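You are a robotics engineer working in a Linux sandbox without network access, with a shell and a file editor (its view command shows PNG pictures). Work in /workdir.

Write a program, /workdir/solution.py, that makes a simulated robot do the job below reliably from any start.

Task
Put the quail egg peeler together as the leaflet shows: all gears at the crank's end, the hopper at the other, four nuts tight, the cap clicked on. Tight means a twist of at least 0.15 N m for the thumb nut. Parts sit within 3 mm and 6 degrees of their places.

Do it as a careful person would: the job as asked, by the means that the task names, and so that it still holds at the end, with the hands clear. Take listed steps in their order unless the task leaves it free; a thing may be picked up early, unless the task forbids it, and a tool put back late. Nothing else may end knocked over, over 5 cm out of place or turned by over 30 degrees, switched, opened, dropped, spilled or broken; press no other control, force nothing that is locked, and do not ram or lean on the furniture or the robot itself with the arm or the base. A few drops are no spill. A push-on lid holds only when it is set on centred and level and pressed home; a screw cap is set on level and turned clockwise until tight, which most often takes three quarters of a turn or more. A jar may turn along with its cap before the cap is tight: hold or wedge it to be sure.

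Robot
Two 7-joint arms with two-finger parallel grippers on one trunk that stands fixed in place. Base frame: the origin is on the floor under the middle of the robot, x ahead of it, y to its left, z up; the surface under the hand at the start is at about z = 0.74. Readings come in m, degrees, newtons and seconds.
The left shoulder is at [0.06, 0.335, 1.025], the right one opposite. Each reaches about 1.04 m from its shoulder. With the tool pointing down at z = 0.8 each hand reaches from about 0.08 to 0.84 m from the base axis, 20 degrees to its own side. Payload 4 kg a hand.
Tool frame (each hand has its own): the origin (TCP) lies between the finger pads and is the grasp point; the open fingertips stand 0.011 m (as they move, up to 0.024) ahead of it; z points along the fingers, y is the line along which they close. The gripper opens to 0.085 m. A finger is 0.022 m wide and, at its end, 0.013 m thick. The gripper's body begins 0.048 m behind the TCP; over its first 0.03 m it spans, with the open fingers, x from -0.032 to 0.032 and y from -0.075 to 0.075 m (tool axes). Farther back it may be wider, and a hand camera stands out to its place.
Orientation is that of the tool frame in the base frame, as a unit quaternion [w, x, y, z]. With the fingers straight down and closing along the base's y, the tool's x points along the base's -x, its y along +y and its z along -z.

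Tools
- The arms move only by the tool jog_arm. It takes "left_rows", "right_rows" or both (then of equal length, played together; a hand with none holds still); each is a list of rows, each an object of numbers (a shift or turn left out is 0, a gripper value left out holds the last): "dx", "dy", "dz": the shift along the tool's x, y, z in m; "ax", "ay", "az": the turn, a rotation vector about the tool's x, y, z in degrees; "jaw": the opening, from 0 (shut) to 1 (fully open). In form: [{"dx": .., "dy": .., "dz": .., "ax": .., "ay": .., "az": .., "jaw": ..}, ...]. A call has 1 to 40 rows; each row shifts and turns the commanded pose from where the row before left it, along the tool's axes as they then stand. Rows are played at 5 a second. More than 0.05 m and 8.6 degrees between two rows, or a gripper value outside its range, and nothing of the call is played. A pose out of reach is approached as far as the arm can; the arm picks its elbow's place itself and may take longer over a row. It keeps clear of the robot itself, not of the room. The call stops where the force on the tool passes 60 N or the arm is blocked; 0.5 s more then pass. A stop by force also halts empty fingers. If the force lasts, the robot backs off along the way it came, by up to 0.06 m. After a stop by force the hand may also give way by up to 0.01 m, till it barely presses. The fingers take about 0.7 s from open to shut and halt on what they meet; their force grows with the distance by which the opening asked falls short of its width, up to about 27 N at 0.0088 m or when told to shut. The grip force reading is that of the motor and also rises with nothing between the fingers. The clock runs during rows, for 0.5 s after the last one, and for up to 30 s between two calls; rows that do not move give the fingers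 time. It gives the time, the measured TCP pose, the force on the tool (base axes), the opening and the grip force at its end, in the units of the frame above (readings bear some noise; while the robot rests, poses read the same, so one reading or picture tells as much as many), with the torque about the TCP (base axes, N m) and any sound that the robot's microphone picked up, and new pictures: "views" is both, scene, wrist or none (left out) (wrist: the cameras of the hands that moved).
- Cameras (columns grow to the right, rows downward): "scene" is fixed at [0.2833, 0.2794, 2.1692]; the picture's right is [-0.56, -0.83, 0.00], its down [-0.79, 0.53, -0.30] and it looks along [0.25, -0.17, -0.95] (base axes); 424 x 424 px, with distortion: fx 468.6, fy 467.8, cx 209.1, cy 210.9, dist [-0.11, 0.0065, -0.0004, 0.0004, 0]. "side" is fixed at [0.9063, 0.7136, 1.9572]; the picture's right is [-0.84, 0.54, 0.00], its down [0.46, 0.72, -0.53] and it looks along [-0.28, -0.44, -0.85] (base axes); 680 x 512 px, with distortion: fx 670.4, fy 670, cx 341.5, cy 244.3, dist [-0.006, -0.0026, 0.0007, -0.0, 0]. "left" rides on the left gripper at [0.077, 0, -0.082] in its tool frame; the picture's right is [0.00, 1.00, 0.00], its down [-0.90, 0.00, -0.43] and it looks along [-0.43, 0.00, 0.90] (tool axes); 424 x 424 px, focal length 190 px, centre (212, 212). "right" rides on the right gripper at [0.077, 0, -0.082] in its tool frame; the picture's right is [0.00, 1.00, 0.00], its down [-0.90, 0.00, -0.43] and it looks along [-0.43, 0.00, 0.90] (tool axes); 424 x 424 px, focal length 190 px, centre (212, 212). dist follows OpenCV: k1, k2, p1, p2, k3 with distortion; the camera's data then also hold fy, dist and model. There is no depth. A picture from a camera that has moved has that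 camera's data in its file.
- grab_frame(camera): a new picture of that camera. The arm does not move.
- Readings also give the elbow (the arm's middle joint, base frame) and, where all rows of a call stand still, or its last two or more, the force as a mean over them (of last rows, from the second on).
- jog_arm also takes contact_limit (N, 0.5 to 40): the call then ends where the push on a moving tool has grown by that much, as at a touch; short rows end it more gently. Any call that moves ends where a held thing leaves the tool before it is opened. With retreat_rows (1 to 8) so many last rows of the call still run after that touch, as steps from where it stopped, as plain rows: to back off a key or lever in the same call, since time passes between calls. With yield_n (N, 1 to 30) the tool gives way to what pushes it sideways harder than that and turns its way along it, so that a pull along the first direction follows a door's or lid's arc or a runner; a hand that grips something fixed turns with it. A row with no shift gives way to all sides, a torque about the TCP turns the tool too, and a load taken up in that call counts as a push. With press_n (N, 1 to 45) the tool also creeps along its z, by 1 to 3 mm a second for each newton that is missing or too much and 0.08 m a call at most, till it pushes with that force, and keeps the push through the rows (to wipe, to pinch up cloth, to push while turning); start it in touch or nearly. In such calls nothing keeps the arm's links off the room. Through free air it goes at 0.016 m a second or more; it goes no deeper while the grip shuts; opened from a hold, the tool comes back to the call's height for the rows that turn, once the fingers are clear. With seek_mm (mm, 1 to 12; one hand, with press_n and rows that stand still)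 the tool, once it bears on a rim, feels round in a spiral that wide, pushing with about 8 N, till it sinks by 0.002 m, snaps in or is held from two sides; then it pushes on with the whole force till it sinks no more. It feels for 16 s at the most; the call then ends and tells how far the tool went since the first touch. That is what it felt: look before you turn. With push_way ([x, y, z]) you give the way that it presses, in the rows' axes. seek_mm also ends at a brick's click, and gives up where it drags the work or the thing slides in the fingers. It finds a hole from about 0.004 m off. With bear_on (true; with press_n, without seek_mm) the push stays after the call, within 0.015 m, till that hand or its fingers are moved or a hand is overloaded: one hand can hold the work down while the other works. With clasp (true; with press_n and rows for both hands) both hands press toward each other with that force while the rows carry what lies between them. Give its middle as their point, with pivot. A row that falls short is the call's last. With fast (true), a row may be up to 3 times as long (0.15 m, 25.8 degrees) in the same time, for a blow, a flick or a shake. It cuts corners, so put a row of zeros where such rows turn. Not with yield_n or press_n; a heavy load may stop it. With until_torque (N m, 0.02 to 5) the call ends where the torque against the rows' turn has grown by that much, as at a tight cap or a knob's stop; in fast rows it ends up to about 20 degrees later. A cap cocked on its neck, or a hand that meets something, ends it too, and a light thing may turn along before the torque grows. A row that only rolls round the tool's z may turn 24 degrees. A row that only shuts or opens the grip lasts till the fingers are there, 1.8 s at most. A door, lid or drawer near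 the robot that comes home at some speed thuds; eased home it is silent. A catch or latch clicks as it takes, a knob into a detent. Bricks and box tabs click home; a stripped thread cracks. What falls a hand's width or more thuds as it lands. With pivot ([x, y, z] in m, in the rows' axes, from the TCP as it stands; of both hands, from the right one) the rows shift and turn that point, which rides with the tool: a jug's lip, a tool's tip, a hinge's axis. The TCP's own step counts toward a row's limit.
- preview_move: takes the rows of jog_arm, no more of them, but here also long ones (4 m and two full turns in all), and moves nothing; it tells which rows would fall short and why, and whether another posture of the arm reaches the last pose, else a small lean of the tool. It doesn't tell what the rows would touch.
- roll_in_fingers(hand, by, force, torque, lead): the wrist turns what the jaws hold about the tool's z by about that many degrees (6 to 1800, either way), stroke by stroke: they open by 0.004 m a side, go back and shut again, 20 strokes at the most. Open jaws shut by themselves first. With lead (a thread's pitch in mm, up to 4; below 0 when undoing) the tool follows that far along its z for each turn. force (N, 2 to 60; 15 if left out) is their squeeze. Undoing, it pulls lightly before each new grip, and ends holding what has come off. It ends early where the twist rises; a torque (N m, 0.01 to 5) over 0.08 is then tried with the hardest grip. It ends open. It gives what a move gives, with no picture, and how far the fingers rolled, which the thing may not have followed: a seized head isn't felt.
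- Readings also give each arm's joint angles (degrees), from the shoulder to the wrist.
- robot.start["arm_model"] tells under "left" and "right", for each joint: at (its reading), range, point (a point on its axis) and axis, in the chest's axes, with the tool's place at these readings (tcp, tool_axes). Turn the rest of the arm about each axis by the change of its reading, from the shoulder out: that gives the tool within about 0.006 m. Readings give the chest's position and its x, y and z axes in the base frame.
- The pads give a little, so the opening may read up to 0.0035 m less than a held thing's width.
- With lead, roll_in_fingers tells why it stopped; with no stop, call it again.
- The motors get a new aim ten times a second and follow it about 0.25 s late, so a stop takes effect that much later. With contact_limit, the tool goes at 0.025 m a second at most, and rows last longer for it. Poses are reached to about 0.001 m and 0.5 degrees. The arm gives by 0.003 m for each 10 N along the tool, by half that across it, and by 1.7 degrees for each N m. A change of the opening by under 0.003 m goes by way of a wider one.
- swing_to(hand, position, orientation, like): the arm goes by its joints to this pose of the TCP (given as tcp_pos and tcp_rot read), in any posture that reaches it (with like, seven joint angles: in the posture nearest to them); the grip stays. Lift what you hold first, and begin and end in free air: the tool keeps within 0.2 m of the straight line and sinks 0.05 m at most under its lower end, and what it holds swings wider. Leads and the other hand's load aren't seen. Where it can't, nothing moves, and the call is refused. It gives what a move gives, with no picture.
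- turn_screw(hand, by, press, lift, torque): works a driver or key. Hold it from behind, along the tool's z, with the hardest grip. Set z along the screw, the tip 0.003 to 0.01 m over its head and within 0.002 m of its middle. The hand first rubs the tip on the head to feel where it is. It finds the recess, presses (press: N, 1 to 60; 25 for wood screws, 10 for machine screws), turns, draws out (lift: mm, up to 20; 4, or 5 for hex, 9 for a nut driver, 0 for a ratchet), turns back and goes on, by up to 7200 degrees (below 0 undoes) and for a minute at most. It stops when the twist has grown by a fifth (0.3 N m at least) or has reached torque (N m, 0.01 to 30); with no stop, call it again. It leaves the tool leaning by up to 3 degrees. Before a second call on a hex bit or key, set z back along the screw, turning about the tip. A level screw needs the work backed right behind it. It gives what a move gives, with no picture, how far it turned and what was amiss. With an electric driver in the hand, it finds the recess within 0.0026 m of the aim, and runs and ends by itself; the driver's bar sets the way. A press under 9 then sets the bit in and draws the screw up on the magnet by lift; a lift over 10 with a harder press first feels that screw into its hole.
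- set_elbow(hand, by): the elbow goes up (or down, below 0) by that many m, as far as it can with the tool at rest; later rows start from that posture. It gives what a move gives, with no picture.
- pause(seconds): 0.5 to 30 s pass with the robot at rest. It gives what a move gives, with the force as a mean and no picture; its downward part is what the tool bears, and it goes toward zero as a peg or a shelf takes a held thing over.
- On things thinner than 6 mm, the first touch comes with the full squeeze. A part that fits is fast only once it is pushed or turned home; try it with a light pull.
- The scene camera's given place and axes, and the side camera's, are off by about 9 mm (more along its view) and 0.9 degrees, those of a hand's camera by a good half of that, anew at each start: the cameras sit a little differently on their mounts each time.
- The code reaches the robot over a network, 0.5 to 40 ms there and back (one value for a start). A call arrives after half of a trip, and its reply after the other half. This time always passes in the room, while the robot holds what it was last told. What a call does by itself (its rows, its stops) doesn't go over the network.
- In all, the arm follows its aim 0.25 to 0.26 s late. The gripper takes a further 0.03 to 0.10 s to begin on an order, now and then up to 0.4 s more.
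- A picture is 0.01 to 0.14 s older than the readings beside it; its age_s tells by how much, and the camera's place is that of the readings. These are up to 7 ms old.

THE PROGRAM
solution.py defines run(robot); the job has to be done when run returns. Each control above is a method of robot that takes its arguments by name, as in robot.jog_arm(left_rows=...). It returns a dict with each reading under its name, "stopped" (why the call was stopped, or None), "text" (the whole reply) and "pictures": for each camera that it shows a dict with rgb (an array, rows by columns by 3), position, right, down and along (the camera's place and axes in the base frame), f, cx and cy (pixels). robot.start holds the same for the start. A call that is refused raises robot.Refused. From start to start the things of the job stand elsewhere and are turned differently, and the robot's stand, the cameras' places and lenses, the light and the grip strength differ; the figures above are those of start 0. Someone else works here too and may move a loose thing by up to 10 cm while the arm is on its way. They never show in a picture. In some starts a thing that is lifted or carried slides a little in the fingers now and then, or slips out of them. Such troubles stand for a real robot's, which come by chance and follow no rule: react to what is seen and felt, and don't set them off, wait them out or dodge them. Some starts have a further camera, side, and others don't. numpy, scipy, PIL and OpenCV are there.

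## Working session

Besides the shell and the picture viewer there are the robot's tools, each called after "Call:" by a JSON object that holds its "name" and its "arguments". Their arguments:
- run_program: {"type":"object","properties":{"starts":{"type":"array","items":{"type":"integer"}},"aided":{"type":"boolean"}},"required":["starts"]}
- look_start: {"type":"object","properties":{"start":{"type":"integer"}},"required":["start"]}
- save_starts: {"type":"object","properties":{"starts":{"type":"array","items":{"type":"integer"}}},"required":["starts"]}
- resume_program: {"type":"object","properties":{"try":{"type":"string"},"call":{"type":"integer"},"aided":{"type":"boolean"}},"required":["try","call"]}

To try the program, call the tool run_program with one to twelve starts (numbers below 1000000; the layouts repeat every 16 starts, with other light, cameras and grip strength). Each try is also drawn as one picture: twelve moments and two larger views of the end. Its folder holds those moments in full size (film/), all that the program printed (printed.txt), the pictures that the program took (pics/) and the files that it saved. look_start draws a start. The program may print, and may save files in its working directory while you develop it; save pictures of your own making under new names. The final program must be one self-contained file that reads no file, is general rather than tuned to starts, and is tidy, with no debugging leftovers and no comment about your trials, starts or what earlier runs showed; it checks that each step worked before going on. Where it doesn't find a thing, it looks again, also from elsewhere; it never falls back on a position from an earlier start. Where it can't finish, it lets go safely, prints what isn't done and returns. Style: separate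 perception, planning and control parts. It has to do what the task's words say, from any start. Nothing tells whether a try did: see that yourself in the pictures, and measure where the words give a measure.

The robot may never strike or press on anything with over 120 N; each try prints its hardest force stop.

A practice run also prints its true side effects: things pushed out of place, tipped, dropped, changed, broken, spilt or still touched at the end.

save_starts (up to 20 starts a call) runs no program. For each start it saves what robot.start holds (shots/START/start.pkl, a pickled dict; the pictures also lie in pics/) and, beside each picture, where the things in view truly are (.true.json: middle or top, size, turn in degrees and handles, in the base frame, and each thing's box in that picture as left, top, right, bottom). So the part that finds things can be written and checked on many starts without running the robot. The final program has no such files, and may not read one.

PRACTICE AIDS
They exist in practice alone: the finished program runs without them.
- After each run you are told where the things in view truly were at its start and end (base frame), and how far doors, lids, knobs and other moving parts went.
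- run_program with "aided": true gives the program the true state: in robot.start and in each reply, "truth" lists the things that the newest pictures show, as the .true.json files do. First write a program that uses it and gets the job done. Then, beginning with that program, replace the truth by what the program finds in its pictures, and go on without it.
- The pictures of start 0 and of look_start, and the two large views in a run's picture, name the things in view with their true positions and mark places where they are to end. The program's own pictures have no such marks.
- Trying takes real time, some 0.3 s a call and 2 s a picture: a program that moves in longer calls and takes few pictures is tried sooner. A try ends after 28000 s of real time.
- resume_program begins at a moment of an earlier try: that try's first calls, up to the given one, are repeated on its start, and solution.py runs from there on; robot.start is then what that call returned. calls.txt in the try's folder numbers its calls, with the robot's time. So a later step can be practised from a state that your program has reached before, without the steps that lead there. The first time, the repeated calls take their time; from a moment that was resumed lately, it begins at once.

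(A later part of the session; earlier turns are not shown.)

Call:
{"name": "run_program", "arguments": {"starts": [16], "aided": true}}

```text
start 16: the program ran to its end; ended at 44 s after 36 calls; force stops 0; side effects: none; picture: runs/015_start16/film.png
truly, at the start (base frame, m): peeler housing middle [0.623, 0.045, 0.806], turned -112.0 degrees; shell basket middle [0.583, 0.376, 0.765], turned -90.0 degrees; bearing plate middle [0.778, -0.189, 0.781], turned -89.0 degrees; clamp bar middle [0.542, -0.256, 0.76], turned -89.0 degrees; bearing plate middle [0.781, -0.313, 0.781], turned -89.0 degrees; clamp bar middle [0.586, -0.255, 0.76], turned -89.0 degrees; rubber roller middle [0.632, -0.257, 0.766], turned -89.0 degrees; rubber roller middle [0.678, -0.256, 0.766], turned -89.0 degrees; feed worm middle [0.724, -0.255, 0.766], turned -89.0 degrees; peeler hood middle [0.725, 0.376, 0.782], turned -90.0 degrees; egg hopper middle [0.74, 0.245, 0.771], turned -90.0 degrees; crown gear middle [0.64, 0.245, 0.772], turned -90.0 degrees; crank middle [0.462, 0.405, 0.767], turned -45.0 degrees; thumb nut middle [0.454, -0.09, 0.747], turned 12.0 degrees; thumb nut middle [0.474, -0.246, 0.755], turned -160.0 degrees; thumb nut middle [0.495, -0.287, 0.755], turned -89.0 degrees
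truly, at the end (base frame, m): peeler housing middle [0.623, 0.045, 0.806], turned -112.0 degrees; shell basket middle [0.583, 0.376, 0.765], turned -90.0 degrees; bearing plate middle [0.778, -0.189, 0.781], turned -89.0 degrees; clamp bar middle [0.542, -0.256, 0.76], turned -89.0 degrees; bearing plate middle [0.781, -0.313, 0.781], turned -89.0 degrees; clamp bar middle [0.586, -0.255, 0.76], turned -89.0 degrees; rubber roller middle [0.632, -0.257, 0.766], turned -89.0 degrees; rubber roller middle [0.678, -0.256, 0.766], turned -89.0 degrees; feed worm middle [0.724, -0.255, 0.766], turned -89.0 degrees; peeler hood middle [0.725, 0.376, 0.782], turned -90.0 degrees; egg hopper middle [0.74, 0.245, 0.771], turned -90.0 degrees; crown gear middle [0.64, 0.245, 0.772], turned -90.0 degrees; crank middle [0.462, 0.405, 0.767], turned -45.0 degrees; thumb nut middle [0.454, -0.09, 0.747], turned 12.0 degrees; thumb nut middle [0.474, -0.246, 0.755], turned -160.0 degrees; thumb nut middle [0.495, -0.287, 0.755], turned -89.0 degrees
far [1.3, -0.2, -1.3] [-0.08, -0.08, 0.08] 
still [1.1, -0.1, -1.0] [-0.0, -0.16, 0.16]
still [1.2, -0.2, -0.9] [-0.0, -0.16, 0.16]
zero [1.2, -0.1, -1.0] [-0.0, -0.16, 0.16] 
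zero [1.2, -0.1, -1.0] [-0.0, -0.16, 0.16] 
zero [1.2, -0.1, -1.0] [-0.0, -0.16, 0.16] 
x.5 [0.7, -0.1, -1.0] [-0.0, -0.16, 0.16] 
x.5 [0.2, -0.1, -1.0] [-0.0, -0.16, 0.16] 
x.5 [-0.3, -0.2, -1.0] [-0.0, -0.16, 0.16] 
x.5 [-0.1, -0.5, 0.2] [-0.0, -0.16, 0.16] 
x.5 [0.2, -0.9, 0.1] [-0.0, -0.16, 0.16] 
x-.5 [0.7, -0.9, 0.1] [-0.0, -0.16, 0.16] 
x-.5 [-0.2, -0.2, -0.1] [-0.0, -0.16, 0.16] 
x-.5 [-0.6, 0.2, -0.1] [-0.0, -0.16, 0.16] 
x-.5 [-0.8, -0.6, 0.1] [-0.0, -0.16, 0.16] 
x-.5 [-0.2, -0.5, 0.2] [-0.0, -0.16, 0.16] 
z-10 [0.4, -0.2, -0.4] [-0.0, -0.16, 0.16] 
z-10 [0.7, 0.4, -0.1] [-0.08, -0.08, 0.16] 
z-10 [-0.4, -0.6, 0.7] [-0.08, -0.08, 0.16] 
z-10 [0.0, -0.4, 1.9] [-0.0, -0.16, 0.16] 
z+10 [0.6, -0.8, 1.2] [-0.0, -0.16, 0.16] 
z+10 [0.5, -0.8, 1.2] [-0.0, -0.16, 0.16] 
z+10 [0.5, -0.2, 2.0] [-0.0, -0.16, 0.16] 
z+10 [0.2, -0.2, 1.9] [-0.0, -0.16, 0.16] 
rnd1 [0.1, -0.1, 1.1] [-0.0, -0.16, 0.16] 
rnd1 [0.5, -0.9, 1.3] [-0.0, -0.16, 0.16] 
rnd1 [-0.4, -1.0, 0.7] [-0.0, -0.16, 0.16] 
rnd1 [-0.6, -0.9, 0.7] [-0.0, -0.16, 0.16] 
rnd1 [-0.1, -0.6, 0.2] [-0.0, -0.16, 0.16] 
rnd1 [0.2, -1.0, 0.9] [-0.0, -0.16, 0.16] 
y+200 [1.9, -1.5, 2.6] [0.0, 0.16, -0.0] 
y-200 [0.1, -0.2, -0.7] [0.08, 0.08, 0.08] 
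y+200 [1.0, 0.3, 2.0] [0.0, 0.0, 0.08] 
y-200 [-2.5, -3.2, 2.3] [0.0, 0.0, -0.0] 
y+200 [2.1, -0.5, 1.5] [0.0, 0.16, -0.0] 
y-200 [-0.8, 1.1, 2.0] [0.0, 0.0, 0.08]
```

```bash
cd /workdir; ls; wc -l src/*.py dev/harness.py; cat dev/mk.sh; cat src/a_geometry.py src/b_shapes.py
```

```text
dev
pics
runs
shots
solution.py
src
start0
v
  258 src/a_geometry.py
  160 src/b_shapes.py
  213 src/c_vision.py
  235 src/d_search.py
   63 src/e_reach.py
  264 src/f_planner.py
  198 src/g_control.py
  449 src/h_job.py
   97 dev/harness.py
 1937 total
#!/bin/bash
# usage: mk.sh [final | python lines appended to the harness]
cd /workdir
if [ "$1" = final ]; then cat src/[a-z]_*.py > solution.py; else (cat src/[a-z]_*.py dev/harness.py; echo "$1") > solution.py; fi
cd /tmp && python -c "exec(open('/workdir/solution.py').read())" && echo ok
"""Puts the quail egg peeler together in the order of its leaflet.

The file has five parts: geometry (poses and the shapes of the parts),
perception (fitting those shapes to the hand cameras' pictures), planning
(grips, reach and free room), control (moving the arms) and the job itself.
Lengths are in metres and angles in degrees; only the shapes are drawn in mm.
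"""
import functools
import itertools
import math
from collections import namedtuple

import cv2
import numpy as np
from scipy.spatial.transform import Rotation

# =============================================================================
# Geometry
# =============================================================================

MM = 0.001
X, Y, Z = np.eye(3)
DOWN = np.diag([-1.0, 1.0, -1.0])


def unit(v):
    v = np.asarray(v, float)
    return v / np.maximum(np.linalg.norm(v, axis=-1, keepdims=True), 1e-12)


def turn(axis, degrees):
    """The rotation matrix about an axis."""
    return cv2.Rodrigues(unit(axis) * math.radians(degrees))[0]


def rotvec(rot):
    """The rotation vector of a matrix, in degrees."""
    return Rotation.from_matrix(rot).as_rotvec(degrees=True)


def angle(a, b):
    return math.degrees(math.acos(np.clip(unit(a) @ unit(b), -1, 1)))


def align(a, b):
    """The least rotation that takes the direction a to b."""
    axis = np.cross(a, b)
    if np.linalg.norm(axis) < 1e-9:
        axis = np.cross(a, X if abs(unit(a)[0]) < 0.9 else Y)
    return turn(axis, angle(a, b))


def heading(v):
    return math.degrees(math.atan2(v[1], v[0]))


def wrap(degrees):
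    return (degrees + 180) % 360 - 180


class Pose:
    """A rigid transform."""

    def __init__(self, pos=(0, 0, 0), rot=None):
        self.pos = np.array(pos, float)
        self.rot = np.eye(3) if rot is None else np.array(rot, float)

    def __matmul__(self, other):
        return Pose(self.pos + self.rot @ other.pos, self.rot @ other.rot)

    def __call__(self, points):
        return np.asarray(points) @ self.rot.T + self.pos

    def inv(self):
        return Pose(-self.rot.T @ self.pos, self.rot.T)

    def shifted(self, by):
        return Pose(self.pos + by, self.rot)

    def turned(self, rot, about=None):
        about = self.pos if about is None else about
        return Pose(about + rot @ (self.pos - about), rot @ self.rot)

    def toward(self, other, share):
        step = cv2.Rodrigues(np.radians(rotvec(self.rot.T @ other.rot)) * share)[0]
        return Pose(self.pos + (other.pos - self.pos) * share, self.rot @ step)

    def gap(self, other):
        """Distance and angle to another pose."""
        return (float(np.linalg.norm(other.pos - self.pos)),
                float(np.linalg.norm(rotvec(self.rot.T @ other.rot))))


def at(x=0.0, y=0.0, z=0.0, yaw=0.0):
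    """A level pose, given in mm."""
    return Pose(np.array([x, y, z]) * MM, turn(Z, yaw))


class Shape:
    """A union of convex solids, with sample points on its edges and its skin."""

    def __init__(self):
        self.hulls, self.corners, self.hull_colour = [], [], []
        self.edges, self.limbs, self.skin = [], [], []

    def _solid(self, normals, points, corners, colour):
        normals = unit(normals)
        self.hulls.append(np.c_[normals, -(normals * points).sum(1) * MM])
        self.corners.append(np.array(corners) * MM)
        self.hull_colour.append(colour)

    def _edge(self, point, tangent, n1, n2, bevel, colour):
        self.edges.append([*(point * MM), *tangent, *n1, *n2, bevel * MM, len(self.hulls) - 1, colour])

    def _line(self, a, b, n1, n2, bevel, colour):
        length = np.linalg.norm(b - a)
        count = round(length / (4 if length < 60 else 6))
        for t in (np.arange(count) + 0.5) / max(count, 1):
            self._edge(a + (b - a) * t, (b - a) / length, n1, n2, bevel, colour)

    def _face(self, corners, normal, colour):
        a, u, v = corners[0], corners[1] - corners[0], corners[-1] - corners[0]
        sides = np.linalg.norm(u), np.linalg.norm(v)
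        if min(sides) >= 5:
            nu, nv = (max(1, round(s / max(7, math.sqrt(sides[0] * sides[1]) / 7))) for s in sides)
            for i, j in itertools.product(range(nu), range(nv)):
                self.skin.append([*((a + u * (i + 0.5) / nu + v * (j + 0.5) / nv) * MM), *normal, colour])

    def prism(self, outline, low, high, colour, axes=(X, Y, Z), bevel=0.4):
        """A convex, anticlockwise outline in the first two axes, drawn out along the third."""
        u, v, w = axes
        ring = np.array([a * u + b * v for a, b in outline])
        after = np.roll(ring, -1, 0)
        sides = unit(np.cross(after - ring, np.cross(u, v)))
        self._solid(np.r_[sides, [w, -w]], np.r_[ring, [w * high, w * low]],
                    np.r_[ring + w * low, ring + w * high], colour)
        for a, b, side, before in zip(ring, after, sides, np.roll(sides, 1, 0)):
            self._line(a + w * high, b + w * high, side, w, bevel, colour)
            self._line(a + w * low, b + w * low, side, -w, bevel, colour)
            self._line(a + w * low, a + w * high, side, before, bevel, colour)
            self._face([a + w * low, b + w * low, a + w * high], side, colour)
        inner = np.array([[f([p[k] for p in outline]) for k in (0, 1)] for f in (min, max)])
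        (a0, b0), (a1, b1) = inner
        for level, normal in ((high, w), (low, -w)):
            self._face([a * u + b * v + w * level for a, b in ((a0, b0), (a1, b0), (a0, b1))], normal, colour)

    def box(self, xs, ys, zs, colour, **style):
        (x0, x1), (y0, y1) = sorted(xs), sorted(ys)
        self.prism([(x0, y0), (x1, y0), (x1, y1), (x0, y1)], min(zs), max(zs), colour, **style)

    def _circle(self, centre, axis, radius, n1, n2, bevel, colour):
        """A round edge; its two normals are given as (outward, along the axis)."""
        for out in self._spokes(axis, int(np.clip(radius * 2.4, 12, 40))):
            self._edge(centre + out * radius, np.cross(axis, out), out * n1[0] + axis * n1[1],
                       out * n2[0] + axis * n2[1], bevel, colour)

    @staticmethod
    def _spokes(axis, count):
        u = unit(np.cross(axis, Y))
        t = np.arange(count)[:, None] * 2 * math.pi / count
        return np.cos(t) * u + np.sin(t) * np.cross(axis, u)

    def round(self, radii, span, colour, centre=(0, 0, 0), axis=Z, bore=0.0, rims=(True, True), bevel=0.4):
        """A cylinder or a cone, with one or two radii, over a span of its axis."""
        (r0, r1), (h0, h1), centre = np.broadcast_to(radii, 2), span, np.array(centre, float)
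        slope = (r1 - r0) / (h1 - h0)
        side, spokes = unit([1, -slope]), self._spokes(axis, 12)
        low, high = centre + axis * h0, centre + axis * h1
        self._solid(np.r_[spokes * side[0] + axis * side[1], [axis, -axis]],
                    np.r_[low + spokes * r0 * 0.96, [high, low]],
                    np.r_[low + spokes * r0, high + spokes * r1], colour)
        for end, radius, way, shown in ((low, r0, -1, rims[0]), (high, r1, 1, rims[1])):
            if shown:
                self._circle(end, axis, radius, side, (0, way), bevel, colour)
                if bore:
                    self._circle(end, axis, bore, (0, way), (0, way), 0, colour)
                if radius - bore > 3.5:
                    self.skin += [[*((end + s * (radius + bore) / 2) * MM), *(axis * way), colour] for s in spokes]
        count = max(2, round((h1 - h0) / 4))
        for k in range(count):
            t = (k + 0.5) / count
            mid, radius = low + (high - low) * t, r0 + (r1 - r0) * t
            self.limbs.append([*(mid * MM), *axis, radius * MM, slope, len(self.hulls) - 1, colour])
            if radius > 5 and k % 2 == count // 2 % 2:
                self.skin += [[*((mid + s * radius) * MM), *(s * side[0] + axis * side[1]), colour] for s in spokes]

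    def hole(self, centre, axis, radius, colour):
        self._circle(np.array(centre, float), axis, radius, (0, 1), (0, 1), 0, colour)

    def finish(self):
        """Freezes the shape and drops the samples that lie where two solids join."""
        self.planes = np.concatenate(self.hulls).astype(np.float32)
        self.firsts = np.cumsum([0] + [len(h) for h in self.hulls[:-1]])
        self.points = np.concatenate(self.corners)
        self.low, self.high = self.points.min(0), self.points.max(0)
        self.middle = (self.low + self.high) / 2
        self.radius = float(np.linalg.norm(self.points - self.middle, axis=1).max())
        edges, skin, self.limbs = np.array(self.edges), np.array(self.skin), np.array(self.limbs).reshape(-1, 10)
        p, n1, n2 = edges[:, :3], edges[:, 6:9], edges[:, 9:12]
        joined = np.zeros(len(p), bool)
        for probe in (n1 - n2, n2 - n1, n1 + n2):
            inside = self.depths(p + unit(probe) * 0.4 * MM) < 0
            inside[np.arange(len(p)), edges[:, 13].astype(int)] = False
            joined |= (inside & (np.array(self.hull_colour) == edges[:, 14:15])).any(1)
        self.edges = edges[~joined]
        self.skin = skin[self.depths(skin[:, :3] + skin[:, 3:6] * MM).min(1) > 0]
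        self.cloud = np.r_[self.points, self.edges[:, :3], self.skin[:, :3]]
        return self

    def depths(self, points):
        """How far each point lies outside each solid (below 0: inside)."""
        heights = points.astype(np.float32) @ self.planes[:, :3].T + self.planes[:, 3]
        return np.maximum.reduceat(heights, self.firsts, axis=1)

    def distance(self, points, limit):
        """How near the nearest of some points comes to the shape, up to a limit."""
        points = points[((points > self.low - limit) & (points < self.high + limit)).all(1)]
        return float(self.depths(points).min(initial=limit))

    def blocks(self, points, eye):
        """Which of the sight lines from the points to the eye pass through the shape."""
        rays = eye - points
        share = np.clip(((self.middle - points) * rays).sum(1) / (rays * rays).sum(1), 0, 1)
        near = np.linalg.norm(points + rays * share[:, None] - self.middle, axis=1) < self.radius
        hidden = np.zeros(len(points), bool)
        if near.any():
            height = points[near].astype(np.float32) @ self.planes[:, :3].T + self.planes[:, 3]
            rise = rays[near].astype(np.float32) @ self.planes[:, :3].T
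            cross = -height / np.where(np.abs(rise) < 1e-9, 1e-9, rise)
            enter = np.maximum.reduceat(np.where(rise < -1e-9, cross, 0), self.firsts, axis=1)
            leave = np.minimum.reduceat(np.where(rise < -1e-9, 1, cross), self.firsts, axis=1)
            hidden[near] = (np.maximum(enter, 0) < np.minimum(leave, 1)).any(1)
        return hidden

    def outline(self, eye):
        """The edge samples that face an eye: points, tangents, outward ways, whether each is
        a silhouette, and the solids and colours they belong to."""
        e, m = self.edges, self.limbs
        p, t, n1, n2 = e[:, :3], e[:, 3:6], e[:, 6:9], e[:, 9:12]
        sight = unit(eye - p)
        f1, f2 = (n1 * sight).sum(1), (n2 * sight).sum(1)
        rim = np.minimum(f1, f2) < 0.03
        mid, across = unit(n1 + n2), unit(np.cross(t, sight))
        out = np.where(rim[:, None], across * np.sign((across * mid).sum(1))[:, None], mid)
        p = p + (out - mid / (mid * n1).sum(1)[:, None]) * e[:, 12:13]
        keep = (np.maximum(f1, f2) > 0.03) & (np.abs((t * sight).sum(1)) < 0.97)
        found = [(p[keep], t[keep], out[keep], rim[keep], e[keep, 13:15])]
        centre, axis, radius, slope = m[:, :3], m[:, 3:6], m[:, 6:7], m[:, 7:8]
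        along = ((eye - centre) * axis).sum(1, keepdims=True)
        flat = eye - centre - along * axis
        cos = (radius + slope * along) / np.maximum(np.linalg.norm(flat, axis=1, keepdims=True), 1e-9)
        keep = np.abs(cos[:, 0]) < 0.85
        for way in (-1, 1):
            out = unit(flat) * cos + np.cross(axis, unit(flat)) * way * np.sqrt(np.clip(1 - cos ** 2, 0, 1))
            found.append(((centre + out * radius)[keep], unit(axis + slope * out)[keep], out[keep],
                          np.ones(keep.sum(), bool), m[keep, 8:10]))
        return [np.concatenate(column) for column in zip(*found)]


GREEN, YELLOW, WHITE, ORANGE, STEEL, BRASS, CLEAR, BLUE, BLACK, RED, WOOD = range(11)
SIGNS = (-1, 1)
STUD_X, STUD_Y, STUD_TOP = 85.0, 68.0, 98.0
POST_X, POST_TOP, POST_FOOT = 124.0, 132.0, 60.0
FLOOR, RIM, RING_X = 10.0, 48.0, -40.0
TABLE, BOARD = 0.74, 0.008


def housing_shape():
    s = Shape()
    s.box((-110, 110), (-56, 56), (7, FLOOR), GREEN)
    for sx in SIGNS:
        s.box((-110, 110), (52 * sx, 55.8 * sx), (FLOOR, RIM), GREEN)
        s.box((106 * sx, 110 * sx), (-52, 52), (FLOOR, RIM), GREEN)
        s.box((-70, 70), (57.3 * sx, 61 * sx), (40, 54.5), GREEN)
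        for sy in SIGNS:
            for rib in (76.5, 93.5):
                s.box(((rib - 2) * sx, (rib + 2) * sx), (46.2 * sy, 52 * sy), (FLOOR, RIM), GREEN)
            s.box((74 * sx, 96 * sx), (56 * sy, 78 * sy), (3.6, RIM), GREEN, bevel=3)
            s.round(12.9, (0, 3.6), BLACK, (STUD_X * sx, STUD_Y * sy, 0), rims=(True, False))
            s.round(2.85, (RIM, STUD_TOP), STEEL, (STUD_X * sx, STUD_Y * sy, 0), rims=(False, True), bevel=1.8)
    s.box((110, 140), (-18, 18), (4, POST_FOOT), GREEN, bevel=3.5)
    s.round(3.9, (POST_FOOT, POST_TOP), STEEL, (POST_X, 0, 0), rims=(False, True), bevel=2.2)
    return s.finish()


def basket_shape():
    s = Shape()
    s.box((-73, 73), (-50.5, 50.5), (0, 3), YELLOW)
    for way in SIGNS:
        s.box((-73, 73), (47.7 * way, 50.5 * way), (3, 22), YELLOW)
        s.box((70.2 * way, 73 * way), (-47.7, 47.7), (3, 22), YELLOW)
    s.box((-25, 25), (-4.6, 4.6), (3, 34), YELLOW, bevel=1)
    return s.finish()


def plate_shape():
    s = Shape()
    s.box((-51.5, 51.5), (-6, 6), (0, 45.5), WHITE)
    s.box((-23.6, 23.6), (-6, 6), (45.5, 53.5), WHITE)
    for a, b, foot in ((-51.5, -30.4, 45.5), (-23.6, -3.4, 53.5), (3.4, 23.6, 53.5), (30.4, 51.5, 45.5)):
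        left, right = (2 if abs(end) > 50 else 3 for end in (a, b))
        s.prism([(a, foot), (b, foot), (b, 66 - right), (b - right, 66), (a + left, 66), (a, 66 - left)],
                -6, 6, WHITE, axes=(X, Z, Y))
    return s.finish()


def shaft_shape(colour, radius):
    s = Shape()
    s.round(radius, (-76, 76), colour, axis=X, bevel=1)
    s.round(3, (-96, -76), STEEL, axis=X, rims=(True, False))
    s.round(3, (76, 94), STEEL, axis=X, rims=(False, False))
    s.round(14.2, (94, 102), BLACK, axis=X)
    return s.finish()


def bar_shape():
    s = Shape()
    s.prism([(-74, -9), (74, -9), (78, -5), (78, 5), (74, 9), (-74, 9), (-78, 5), (-78, -5)], 0, 8, STEEL)
    for way in SIGNS:
        s.hole((STUD_Y * way, 0, 8), Z, 3.7, STEEL)
        s.hole((STUD_Y * way, 0, 0), -Z, 3.7, STEEL)
    return s.finish()


def nut_shape():
    s = Shape()
    s.round(6, (0, 4), BRASS, rims=(True, False))
    s.round(11.6, (4, 14), BRASS, bore=3.7)
    return s.finish()


def hood_shape():
    s = Shape()
    s.box((-73.5, 73.5), (-56, 56), (49.2, 52.2), CLEAR)
    for way in SIGNS:
        s.box((-73.5, 73.5), (52.7 * way, 56 * way), (0, 49.2), CLEAR)
    s.round(23, (52.2, 68), WHITE, (RING_X, 0, 0), bore=18.1)
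    return s.finish()


def hopper_shape():
    s = Shape()
    s.round(17.1, (0, 15.5), BLUE, rims=(True, False))
    s.round((22, 29), (15.5, 36), BLUE, rims=(True, False))
    s.round(29, (36, 46.8), BLUE, bore=26, rims=(False, True))
    return s.finish()


def gear_shape():
    s = Shape()
    s.round(9.7, (0, 22), BLACK, bore=4.6, rims=(True, False))
    s.round(25.8, (22, 27), BLACK)
    s.round(9.8, (27, 48), BLACK, bore=4.6, rims=(False, True))
    return s.finish()


def crank_shape():
    s = Shape()
    s.round(10.8, (0, 14), RED, bore=4.4)
    s.box((8, 60), (-6.7, 6.7), (0, 6), RED)
    s.round(8.8, (6, 35.5), RED, (52, 0, 0), rims=(False, True))
    s.round((8.8, 5), (35.5, 38), RED, (52, 0, 0), rims=(False, False))
    return s.finish()


def cap_shape():
    s = Shape()
    s.round(9, (0, 14.2), WHITE)
    s.round((9, 5.1), (14.2, 17.2), WHITE, rims=(False, True))
    return s.finish()


def board_shape():
    s = Shape()
    s.box((-164, 164), (-124, 124), (0, BOARD / MM), WOOD)
    return s.finish()


CAMERA = Pose((0.077, 0, -0.082), turn(Y, -25.5) @ turn(Z, 90))


def finger_tip(width):
    """How far the fingertips stand ahead of the TCP at an opening."""
    return math.sqrt(0.0575 ** 2 - (width / 2 - 0.0057) ** 2) - 0.033


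@functools.lru_cache(maxsize=None)
def gripper_shape(opening, margin=0, camera=False):
    """The gripper in its tool frame at an opening in mm, grown by a margin in mm."""
    s, half, tip, m = Shape(), opening / 2, finger_tip(opening * MM) / MM, margin

    def link(a, b, radius, reach):
        ring = [(np.array(end) + (radius + m) * np.array([math.cos(t), math.sin(t)]))
                for end in (a, b) for t in np.arange(8) * math.pi / 4]
        s.prism(cv2.convexHull(np.float32(ring))[:, 0].astype(float), -reach - m, reach + m, BLACK, axes=(Y, Z, X))

    for way in SIGNS:
        s.box((-11 - m, 11 + m), (half * way, (half + 7 + m) * way), (tip - 38, tip + m), BLACK)
        s.box((-8 - m, 8 + m), (half * way, (half + 13 + m) * way), (tip - 45, tip - 1 + m), BLACK)
        inner, outer = ((half + 7.5) * way, tip - 44.5), ((half + 25.5) * way, tip - 51)
        link(inner, outer, 6.5, 13.5)
        link(inner, (13.2 * way, -77.5), 6, 19.5)
        link(outer, ((55 + half / 6) * way, -63.5 - half * 0.56), 6.5, 13.5)
    s.box((-32 - m, 32 + m), (-42 - m, 42 + m), (-140, -63 + m), BLACK)
    if camera:
        s.box((32, 100), (-45, 45), (-135, -65), BLACK)
    return s.finish()


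SHAPES = {'housing': housing_shape(), 'basket': basket_shape(), 'plate': plate_shape(),
          'roller': shaft_shape(ORANGE, 10), 'worm': shaft_shape(WHITE, 10.5), 'bar': bar_shape(),
          'nut': nut_shape(), 'hood': hood_shape(), 'hopper': hopper_shape(), 'gear': gear_shape(),
          'crank': crank_shape(), 'cap': cap_shape(), 'board': board_shape()}

# The axis about which a round part may be turned freely, and the parts that look the same half turned.
ROUND = {'roller': X, 'worm': X, 'nut': Z, 'hopper': Z, 'gear': Z, 'cap': Z}
TWO_WAY = ('basket', 'plate', 'bar', 'board')
```

```bash
cd /workdir; cat src/c_vision.py
```

```text
# =============================================================================
# Perception
# =============================================================================

# The ranges of hue, saturation and value in which the parts' colours show.
PAINTS = {GREEN: ((68, 125), (0.18, 0.6), (0.15, 1)), YELLOW: ((37, 52), (0.48, 1), (0.3, 1)),
          WHITE: ((15, 70), (0, 0.26), (0.5, 1)), ORANGE: ((10, 18), (0.58, 1), (0.25, 1)),
          STEEL: ((0, 70), (0, 0.12), (0.5, 1)), BRASS: ((36, 70), (0.1, 1), (0.28, 1)),
          BLUE: ((200, 235), (0.33, 1), (0.1, 0.8)), BLACK: ((-180, 180), (0, 0.3), (0, 0.52)),
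          RED: ((-5, 13), (0.48, 1), (0.22, 1)), WOOD: ((15, 32), (0.33, 0.75), (0.15, 0.9))}


class Body:
    """A thing of a known kind; its pose counts from the room, a hand or another body."""

    def __init__(self, kind, pose, parent=None):
        self.kind, self.shape, self.pose, self.parent = kind, SHAPES[kind], pose, parent
        self.views = []

    def place(self, tools=None):
        """The pose in the base frame, given the poses of the hands."""
        return self.frame(tools) @ self.pose

    def attach(self, parent, tools=None):
        """Gives the body another parent and leaves it where it is."""
        place, self.parent, self.views = self.place(tools), parent, []
        self.pose = self.frame(tools).inv() @ place

    def frame(self, tools=None):
        if self.parent is None:
            return Pose()
        return tools[self.parent] if isinstance(self.parent, str) else self.parent.place(tools)


class View:
    """A hand camera's picture, with the state of both hands when it was taken."""

    def __init__(self, picture, hand, tools, widths, mounts):
        self.hand, self.tools, self.mounts = hand, dict(tools), mounts
        self.image = cv2.GaussianBlur(picture['rgb'].astype(np.float32), (0, 0), 0.6)
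        u, _, vt = np.linalg.svd(np.c_[picture['right'], picture['down'], picture['along']])
        self.given = Pose(picture['position'], u @ vt)
        self.focal, self.centre = picture['f'], np.array([picture['cx'], picture['cy']]) - 0.5
        self.size = np.array(self.image.shape[1::-1])
        self.grippers = [(gripper_shape(round(widths[h] / MM), 1), tools[h]) for h in tools]
        self.layers = {}

    @property
    def camera(self):
        return self.given @ self.mounts[self.hand]

    def project(self, points):
        """Pixels and depths of points of the base frame."""
        camera = self.camera
        local = (points - camera.pos) @ camera.rot
        depth = np.maximum(local[..., 2], 1e-3)
        return local[..., :2] / depth[..., None] * self.focal + self.centre, depth

    def rays(self, pixels):
        flat = (np.asarray(pixels, float) - self.centre) / self.focal
        return unit(np.concatenate([flat, np.ones(flat.shape[:-1] + (1,))], -1) @ self.camera.rot.T)

    def sees(self, points, bodies, margin=3):
        """Which points lie in the picture with neither a body nor a gripper before them."""
        pixels, depth = self.project(points)
        seen = (depth > 0.02) & (pixels > margin).all(1) & (pixels < self.size - 1 - margin).all(1)
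        eye = self.camera.pos
        for shape, pose in self.grippers + [(b.shape, b.place(self.tools)) for b in bodies]:
            back = pose.inv()
            seen[seen] = ~shape.blocks(back(points[seen]), back(eye))
        return seen

    def read(self, layer, pixels):
        """The values of a picture-sized layer at pixels given as rows by columns by 2."""
        return cv2.remap(layer, pixels.astype(np.float32), None, cv2.INTER_LINEAR, borderMode=cv2.BORDER_REPLICATE)

    def paint(self, colour):
        """A layer that tells how well each pixel goes with a colour, from 0 to 1."""
        if colour not in self.layers:
            hue, sat, value = np.moveaxis(cv2.cvtColor(self.image / 255, cv2.COLOR_RGB2HSV), 2, 0)
            hues, sats, values = PAINTS[colour]
            off = [(np.abs(wrap(hue - np.mean(hues))) - np.ptp(hues) / 2) * np.maximum(sat - 0.06, 0) / 2.5,
                   np.maximum(sats[0] - sat, sat - sats[1]) / 0.06,
                   np.maximum(values[0] - value, value - values[1]) / 0.08]
            self.layers[colour] = np.exp(-sum(np.maximum(o, 0) ** 2 for o in off) / 2).astype(np.float32)
        return self.layers[colour]

    def ridges(self, reach):
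        """Eight layers that tell how clear an edge of each direction is within reach pixels."""
        if ('ridges', reach) not in self.layers:
            gx, gy = (cv2.Sobel(self.image, cv2.CV_32F, *order) / 8 for order in ((1, 0), (0, 1)))
            total, layers = (gx * gx + gy * gy).sum(2) + 1e-3, []
            for t in np.arange(8) * math.pi / 8:
                energy = ((gx * math.cos(t) + gy * math.sin(t)) ** 2).sum(2)
                clear = np.minimum(np.sqrt(energy) / 9, 1) * (energy / total) ** 3
                layers.append(sum(cv2.dilate(clear, np.ones((2 * r + 1, 2 * r + 1))) for r in (reach // 2, reach)) / 2)
            self.layers['ridges', reach] = np.array(layers)
        return self.layers['ridges', reach]

    def skin(self, body, others):
        """The skin samples of a body that the view shows: points in the body's frame, and colours."""
        pose, skin = body.place(self.tools), body.shape.skin
        eye = pose.inv()(self.camera.pos)
        skin = skin[((unit(eye - skin[:, :3]) * skin[:, 3:6]).sum(1) > 0.25) & (skin[:, 6] != CLEAR)]
        solid = [b for b in others if b is not body and b.kind != 'hood'] + [body]
        skin = skin[self.sees(pose(skin[:, :3] + skin[:, 3:6] * MM), solid)]
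        return skin[:, :3], skin[:, 6].astype(int)


class Trace:
    """The edge samples of one body that one view shows, and the picture's edges near them."""

    def __init__(self, view, body, others):
        self.view, self.body = view, body
        pose = body.place(view.tools)
        points, tangents, out, rim, owner = body.shape.outline(pose.inv()(view.camera.pos))
        seen = view.sees(pose(points + out * 1.3 * MM), [body] + [b for b in others if b is not body])
        self.share = seen.mean() if len(seen) else 0.0
        self.points, self.tangents, self.out = points[seen], tangents[seen], out[seen]
        self.rim, self.solid, self.colour = rim[seen], owner[seen, 0].astype(int), owner[seen, 1].astype(int)

    def __len__(self):
        return len(self.points)

    def lay(self):
        """The samples' pixels, and their normals in the picture, pointing off the body."""
        pose = self.body.place(self.view.tools)
        pixels, ahead, aside = (self.view.project(pose(self.points + step * 1e-4))[0]
                                for step in (0, self.tangents, self.out))
        normals = unit((ahead - pixels)[:, ::-1] * [1, -1])
        return pixels, normals * np.where(((aside - pixels) * normals).sum(1) < 0, -1, 1)[:, None]

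    def search(self, reach):
        """Finds the three best colour steps across each sample, up to reach pixels away."""
        self.pixels, self.normals = self.lay()
        steps = np.arange(-reach - 1, reach + 1.01, 0.5)
        line = self.pixels[:, None] + self.normals[:, None] * steps[:, None]
        along = (self.normals[:, ::-1] * [1, -1])[:, None]
        profile = sum(self.view.read(self.view.image, line + along * k) for k in (-1, 0, 1)) / 3
        slope = np.linalg.norm(profile[:, 2:] - profile[:, :-2], axis=2)
        before, here, after = slope[:, :-2], slope[:, 1:-1], slope[:, 2:]
        strength = np.where((here > before) & (here >= after) & (here > 4), here, 0)
        offset = steps[2:-2] + 0.25 * (after - before) / np.maximum(2 * here - before - after, 1e-6)
        best = np.argsort(-strength, axis=1)[:, :3]
        self.offsets = np.take_along_axis(offset, best, 1)
        strength = np.take_along_axis(strength, best, 1)
        self.strengths = np.minimum(strength / 20, 1) * np.sqrt(strength / np.maximum(strength[:, :1], 1e-6))

    def errors(self, scale):
        """Each sample's distance to its likeliest edge, its weight, and its place as the camera has it."""
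        camera = self.view.camera
        local = (self.body.place(self.view.tools)(self.points) - camera.pos) @ camera.rot
        pixels = local[:, :2] / local[:, 2:] * self.view.focal + self.view.centre
        misses = self.offsets - ((pixels - self.pixels) * self.normals).sum(1)[:, None]
        weights = self.strengths / (1 + (misses / scale) ** 2) ** 2
        rows, best = np.arange(len(self)), weights.argmax(1)
        return misses[rows, best], weights[rows, best] * np.where(self.rim, 1, 0.5), local


def fit(views, bodies, slack, others=(), reaches=(5, 3, 2), mount_slack=None):
    """Moves the bodies till their edges lie on those of the pictures.

    slack gives, for each body, how far it may shift (mm) and turn (degrees) about the axes of
    its frame. With mount_slack the cameras' places on their mounts are fitted as well.
    """
    hands = sorted({v.hand for v in views}) if mount_slack else []
    mounts = views[0].mounts
    scales = np.repeat([MM, math.radians(1)], 3)
    prior = np.concatenate([1 / (np.array(s) * scales) ** 2 for s in list(slack) + [mount_slack] * len(hands)])
    gone = np.zeros(len(prior))
    scene = list(bodies) + [b for b in others if b not in bodies]
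    for reach in reaches:
        traces = [(k, Trace(v, b, scene)) for k, b in enumerate(bodies) for v in views]
        traces = [(k, t) for k, t in traces if len(t)]
        for _, trace in traces:
            trace.search(reach)
        for scale in np.array([1, 0.7, 0.5, 0.4, 0.35]) * reach:
            normal, pull = np.diag(prior), -prior * gone
            for k, trace in traces:
                view, body = trace.view, trace.body
                miss, weight, local = trace.errors(scale)
                rate = np.c_[trace.normals, -(trace.normals * local[:, :2]).sum(1) / local[:, 2]]
                rate *= view.focal / local[:, 2:]
                shift = rate @ view.camera.rot.T @ body.frame(view.tools).rot
                lever = (trace.points - body.shape.middle) @ body.pose.rot.T
                rows, columns = np.c_[shift, np.cross(lever, shift)], np.arange(6) + 6 * k
                if hands:
                    rows = np.c_[rows, -rate, -np.cross(local, rate)]
                    columns = np.r_[columns, np.arange(6) + 6 * (len(bodies) + hands.index(view.hand))]
                normal[np.ix_(columns, columns)] += rows.T @ (rows * weight[:, None])
                pull[columns] += rows.T @ (weight * miss)
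            step = np.linalg.solve(normal, pull)
            gone += step
            step = step.reshape(-1, 6)
            for body, move in zip(bodies, step):
                spin = cv2.Rodrigues(move[3:])[0]
                body.pose = body.pose.turned(spin, body.pose(body.shape.middle)).shifted(move[:3])
            for hand, move in zip(hands, step[len(bodies):]):
                mounts[hand] = mounts[hand] @ Pose(move[:3], cv2.Rodrigues(move[3:])[0])


def support(views, body, others=()):
    """The share of the body's visible outline that lies on edges, and the number of samples."""
    hits = count = 0
    for view in views:
        trace = Trace(view, body, others)
        if len(trace):
            trace.search(2)
            weight = np.where(trace.rim, 1, 0.4)
            hits += weight @ (np.minimum(trace.strengths * 2, 1) * np.exp(-trace.offsets ** 2 / 2)).max(1)
            count += weight.sum()
    return hits / max(count, 1), count
```

```bash
cd /workdir; cat src/d_search.py
```

```text
def colouring(views, body, others=()):
    """The share of the body's visible skin that has its colour; small patches count for more."""
    shares = {}
    for view in views:
        points, colours = view.skin(body, others)
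        pixels = view.project(body.place(view.tools)(points))[0]
        for colour in set(colours):
            shares.setdefault(colour, []).extend(view.read(view.paint(colour), pixels[None, colours == colour])[0])
    weights = [len(s) ** 0.5 for s in shares.values()]
    return (0.5 + sum(np.mean(s) * w for s, w in zip(shares.values(), weights))) / (1 + sum(weights))


def likeness(views, body, others=()):
    """How much the pictures look like the body at its place, from 0 to 1."""
    share, count = support(views, body, others)
    few = 0.03 * (len(body.shape.edges) + 2 * len(body.shape.limbs))
    share /= 0.88 if body.kind == 'worm' else 1  # its thread makes its outline wavy
    return share * count / (count + few) * min(0.3 + 0.85 * colouring(views, body, others), 1)


def refit(views, body, others, slack, wide_slack=None, moves=()):
    """Fits a body near its pose and, if that is not convincing, more freely and from other
    poses: moves holds the shifts and turns that lead to them. Returns its likeness."""
    before = body.pose
    fit(views, [body], [slack], others)
    best = likeness(views, body, others), body.pose
    if wide_slack and best[0] < 0.8:
        bar = best[0] + 0.04
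        for move in [Pose(), *moves]:
            body.pose = before.turned(move.rot, before(body.shape.middle)).shifted(move.pos)
            fit(views, [body], [wide_slack], others, reaches=(8, 5, 3, 2))
            rating = likeness(views, body, others)
            if rating > bar:
                bar, best = rating, (rating, body.pose)
            if rating > 0.82:
                break
    rating, body.pose = best
    return rating


def resting(kind, down, ground):
    """The pose of a thing that lies on the ground with one of its own directions pointing down."""
    rot = align(down, -Z)
    return Pose(Z * (ground - (SHAPES[kind].points @ rot[2]).min()), rot)


def is_level(body):
    return angle(body.pose.rot[:, 2], Z) < 1.5


def level(views, body, others):
    """Sets a body level, and on the ground if that is near, unless the pictures speak against it."""
    rating, free, middle = likeness(views, body, others), body.pose, body.shape.middle
    if angle(free.rot[:, 2], Z) < 12:
        body.pose = free.turned(align(free.rot[:, 2], Z), free(middle))
        foot = body.pose(body.shape.points)[:, 2].min()
        drops = [ground - foot for ground in (TABLE, TABLE + BOARD) if abs(ground - foot) < 0.003]
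        body.pose = body.pose.shifted(Z * sum(drops))
        fit(views, [body], [(3, 3, 0.01 if drops else 2, 0.001, 0.001, 3)], others)
        if likeness(views, body, others) < rating - 0.04:
            body.pose = free


def spread(items, count):
    """The indices of at most so many items, evenly spaced."""
    return np.linspace(0, len(items) - 1, min(count, len(items))).astype(int)


def scan(view, kind, rest, allowed, others, block=40, budget=100):
    """Slides and turns a resting thing through a view. Returns scores with their poses."""
    shape, eye = SHAPES[kind], view.camera.pos
    skin = shape.skin[shape.skin[:, 6] != CLEAR]
    colour = np.bincount(skin[:, 6].astype(int)).argmax()
    skin = skin[skin[:, 6] == colour]
    rank = np.linalg.norm(skin[:, :3] - skin[:, :3].mean(0), axis=1) - 0.05 * skin[:, 3:6] @ rest.rot[2]
    anchor = rest(skin[rank.argmin(), :3])
    size = shape.radius * view.focal / max(eye[2] - anchor[2], 0.05)
    step, paint = int(np.clip(size / 16, 1.5, 6) + 0.5), view.paint(colour)
    ridges = view.ridges(step)
    upright = abs(rest.rot[2, 2]) > 0.99
    span = 1 if upright and ROUND.get(kind) is Z else 180 if upright and kind in TWO_WAY else 360
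    yaws = np.arange(0, span, np.clip(110 * step / size, 5, 30))

    pixels = np.mgrid[:view.size[0]:step, :view.size[1]:step].reshape(2, -1).T
    pixels = pixels[cv2.dilate(paint, np.ones((3, 3)))[pixels[:, 1], pixels[:, 0]] > 0.6]
    rays = view.rays(pixels)
    spots = eye + rays * (anchor[2] - eye[2]) / np.minimum(rays[:, 2:], -1e-3)
    keep = (rays[:, 2] < -0.45) & allowed(spots)
    keep[keep] = view.sees(spots[keep], [b for b in others if b.kind not in ('board', 'hood')])
    cells, spots = pixels[keep] // block @ [1, 100], spots[keep]
    inner = rest(skin[spread(skin, 20), :3]) - anchor
    ways = np.array([turn(Z, t) @ X for t in range(0, 360, 30)])
    outer = (rest(shape.points) - anchor)[(rest(shape.points) @ ways.T).argmax(0)] + ways * 0.008
    outer = np.r_[outer, (outer + np.roll(outer, 1, 0)) / 2] * [1, 1, 0]

    def tints(places, probes):
        return view.read(paint, view.project(places[:, None] + probes)[0]).mean(1)

    options = []
    for cell, yaw in itertools.product(np.unique(cells), yaws):
        places, spin = spots[cells == cell], turn(Z, yaw)
        some = places[spread(places, 90)]
        options.append(((tints(some, inner @ spin.T) - 0.5 * tints(some, outer @ spin.T)).max(), places, spin))
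    found = []
    for _, places, spin in sorted(options, key=lambda o: -o[0])[:budget]:
        tint = tints(places, inner @ spin.T)
        places, tint = places[tint > 0.45], tint[tint > 0.45]
        if not len(places):
            continue
        middle = places.mean(0)
        trace = Trace(view, Body(kind, Pose(middle - spin @ (anchor - rest.pos), spin @ rest.rot)), ())
        if len(trace) < 8:
            continue
        chosen = spread(trace, 90)
        normals, weight = trace.lay()[1][chosen], np.where(trace.rim[chosen], 1, 0.4)
        way = np.round(np.arctan2(normals[:, 1], normals[:, 0]) * 8 / math.pi).astype(int) % 8
        points = (places - middle)[:, None] + trace.body.pose(trace.points[chosen])
        column, row = np.moveaxis(np.round(view.project(points)[0]).clip(0, view.size - 1).astype(int), 2, 0)
        scores = ridges[way, row, column] @ weight / weight.sum() * np.sqrt(tint) * trace.share ** 0.3
        found.append((scores.max(), trace.body.pose.shifted(places[scores.argmax()] - middle)))
    return found


def alike(kind, a, b, distance, degrees):
    """Whether two poses of a kind of thing look the same, within some bounds."""
    middle, axis = SHAPES[kind].middle, ROUND.get(kind)
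    if axis is not None:
        turned = angle(a.rot @ axis, b.rot @ axis)
    else:
        turned = min(a.gap(b @ at(yaw=yaw))[1] for yaw in ((0, 180) if kind in TWO_WAY else (0,)))
    return np.linalg.norm(a(middle) - b(middle)) < distance and turned < degrees


def overlaps(body, others):
    """Whether the body would share its room with another one."""
    points = body.place()(body.shape.skin[:, :3] - body.shape.skin[:, 3:6] * 2 * MM)
    for other in others:
        if other is not body and other.kind != 'board' and not isinstance(other.parent, str):
            inside = other.shape.depths(other.place().inv()(points)).min(1) < 0
            if inside.mean() > 0.12:
                return True
    return False


def search(views, kind, allowed, others, downs=(-Z,), count=1, witnesses=()):
    """The bodies of a kind that the views show where allowed, best first, each with its likeness.
    The witnesses are further views in which they are fitted and judged."""
    ground, slack = (TABLE, (8, 8, 3, 1, 1, 6)) if kind == 'housing' else (TABLE + BOARD, (6, 6, 5, 3, 3, 6))
    guesses = []
    for view, down in itertools.product(views, downs):
        taken = []
        for score, pose in sorted(scan(view, kind, resting(kind, down, ground), allowed, others), key=lambda f: -f[0]):
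            if len(taken) < count + 2 and not any(alike(kind, pose, p, 0.012, 15) for _, p in taken):
                taken.append((score, pose))
        guesses += taken
    rated, views = [], list(views) + list(witnesses)
    for _, pose in sorted(guesses, key=lambda g: -g[0])[:6 + 4 * count]:
        if not any(alike(kind, pose, b.pose, 0.008, 8) and rating > 0.6 for rating, b in rated):
            body = Body(kind, pose)
            fit(views, [body], [slack], others, reaches=(8, 5, 3, 2))
            rated.append((likeness(views, body, others), body))
    best = []
    for rating, body in sorted(rated, key=lambda r: -r[0]):
        taken = [b for _, b in best]
        if not overlaps(body, list(others) + taken) and not any(alike(kind, body.pose, b.pose, 0.015, 181) for b in taken):
            best.append((rating, body))
    return best


def find_boards(views, cell=0.004):
    """The two boards: oblongs of their size with wood inside and none around them."""
    x, y = np.meshgrid(np.arange(0.15, 1.05, cell), np.arange(-0.7, 0.8, cell))
    grid = np.stack([x, y, np.full(x.shape, TABLE + BOARD)], -1)
    wood = np.zeros(x.shape, np.float32)
    for view in views:
        pixels = view.project(grid)[0]
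        seen = ((pixels > 0) & (pixels < view.size - 1)).all(2) & (view.rays(pixels)[..., 2] < -0.5)
        wood = np.maximum(wood, view.read(view.paint(WOOD), pixels) * seen)
    u, v = np.mgrid[-60:61, -60:61][::-1] * cell
    scores, yaws = [], range(-90, 90, 2)
    for yaw in yaws:
        local = np.stack([u, v, 0 * u], -1) @ turn(Z, yaw)
        beyond = (np.abs(local) - SHAPES['board'].high)[..., :2].max(2)
        inside, border, around = beyond < 0, (beyond < 0) & (beyond > -0.02), (beyond > 0.002) & (beyond < 0.02)
        kernel = inside / inside.sum() + border / border.sum() - 3 * around / around.sum()
        scores.append(cv2.filter2D(wood, -1, kernel.astype(np.float32), borderType=cv2.BORDER_CONSTANT))
    scores, boards = np.array(scores), []
    while len(boards) < 2 and scores.max() > 0.4:
        k, row, column = np.unravel_index(scores.argmax(), scores.shape)
        boards.append(Body('board', Pose((x[row, column], y[row, column], TABLE), turn(Z, yaws[k]))))
        scores[:, np.hypot(x - x[row, column], y - y[row, column]) < 0.3] = 0
    return boards


def outline_of(*placed):
    """The convex outline, seen from above, of some shapes with their poses."""
    return cv2.convexHull(np.float32(np.concatenate([pose(shape.points)[:, :2] for shape, pose in placed])))[:, 0]


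def beyond(outline, points):
    """How far points lie outside a convex outline (below 0: inside)."""
    normals = unit((np.roll(outline, -1, 0) - outline)[:, ::-1] * [1, -1])
    normals *= np.sign(((outline - outline.mean(0)) * normals).sum(1))[:, None]
    return (np.asarray(points)[..., :2] @ normals.T - (outline * normals).sum(1)).max(-1)


class Scene:
    """What is known of the things on the table."""

    def __init__(self):
        self.housing, self.boards, self.rack, self.parts = None, [], None, []

    def bodies(self, *without):
        return [b for b in [self.housing] + self.boards + self.parts if b is not None and b not in without]

    def standing(self, *without):
        """The bodies that are not in a hand."""
        return [b for b in self.bodies(*without) if not isinstance(b.parent, str)]

    def loose(self, kind=None):
        return [b for b in self.parts if b.parent is None and kind in (None, b.kind)]

    def fitted(self, kind):
        return [b for b in self.parts if b.parent is self.housing and b.kind == kind]

    def bench(self):
        """The outline of the two boards and the table between them."""
        return outline_of(*((b.shape, b.pose) for b in self.boards))

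    def ground(self, points):
        """The level of the highest ground under some points."""
        under = any((beyond(outline_of((b.shape, b.pose)), points) < 0).any() for b in self.boards)
        return TABLE + BOARD * under
```

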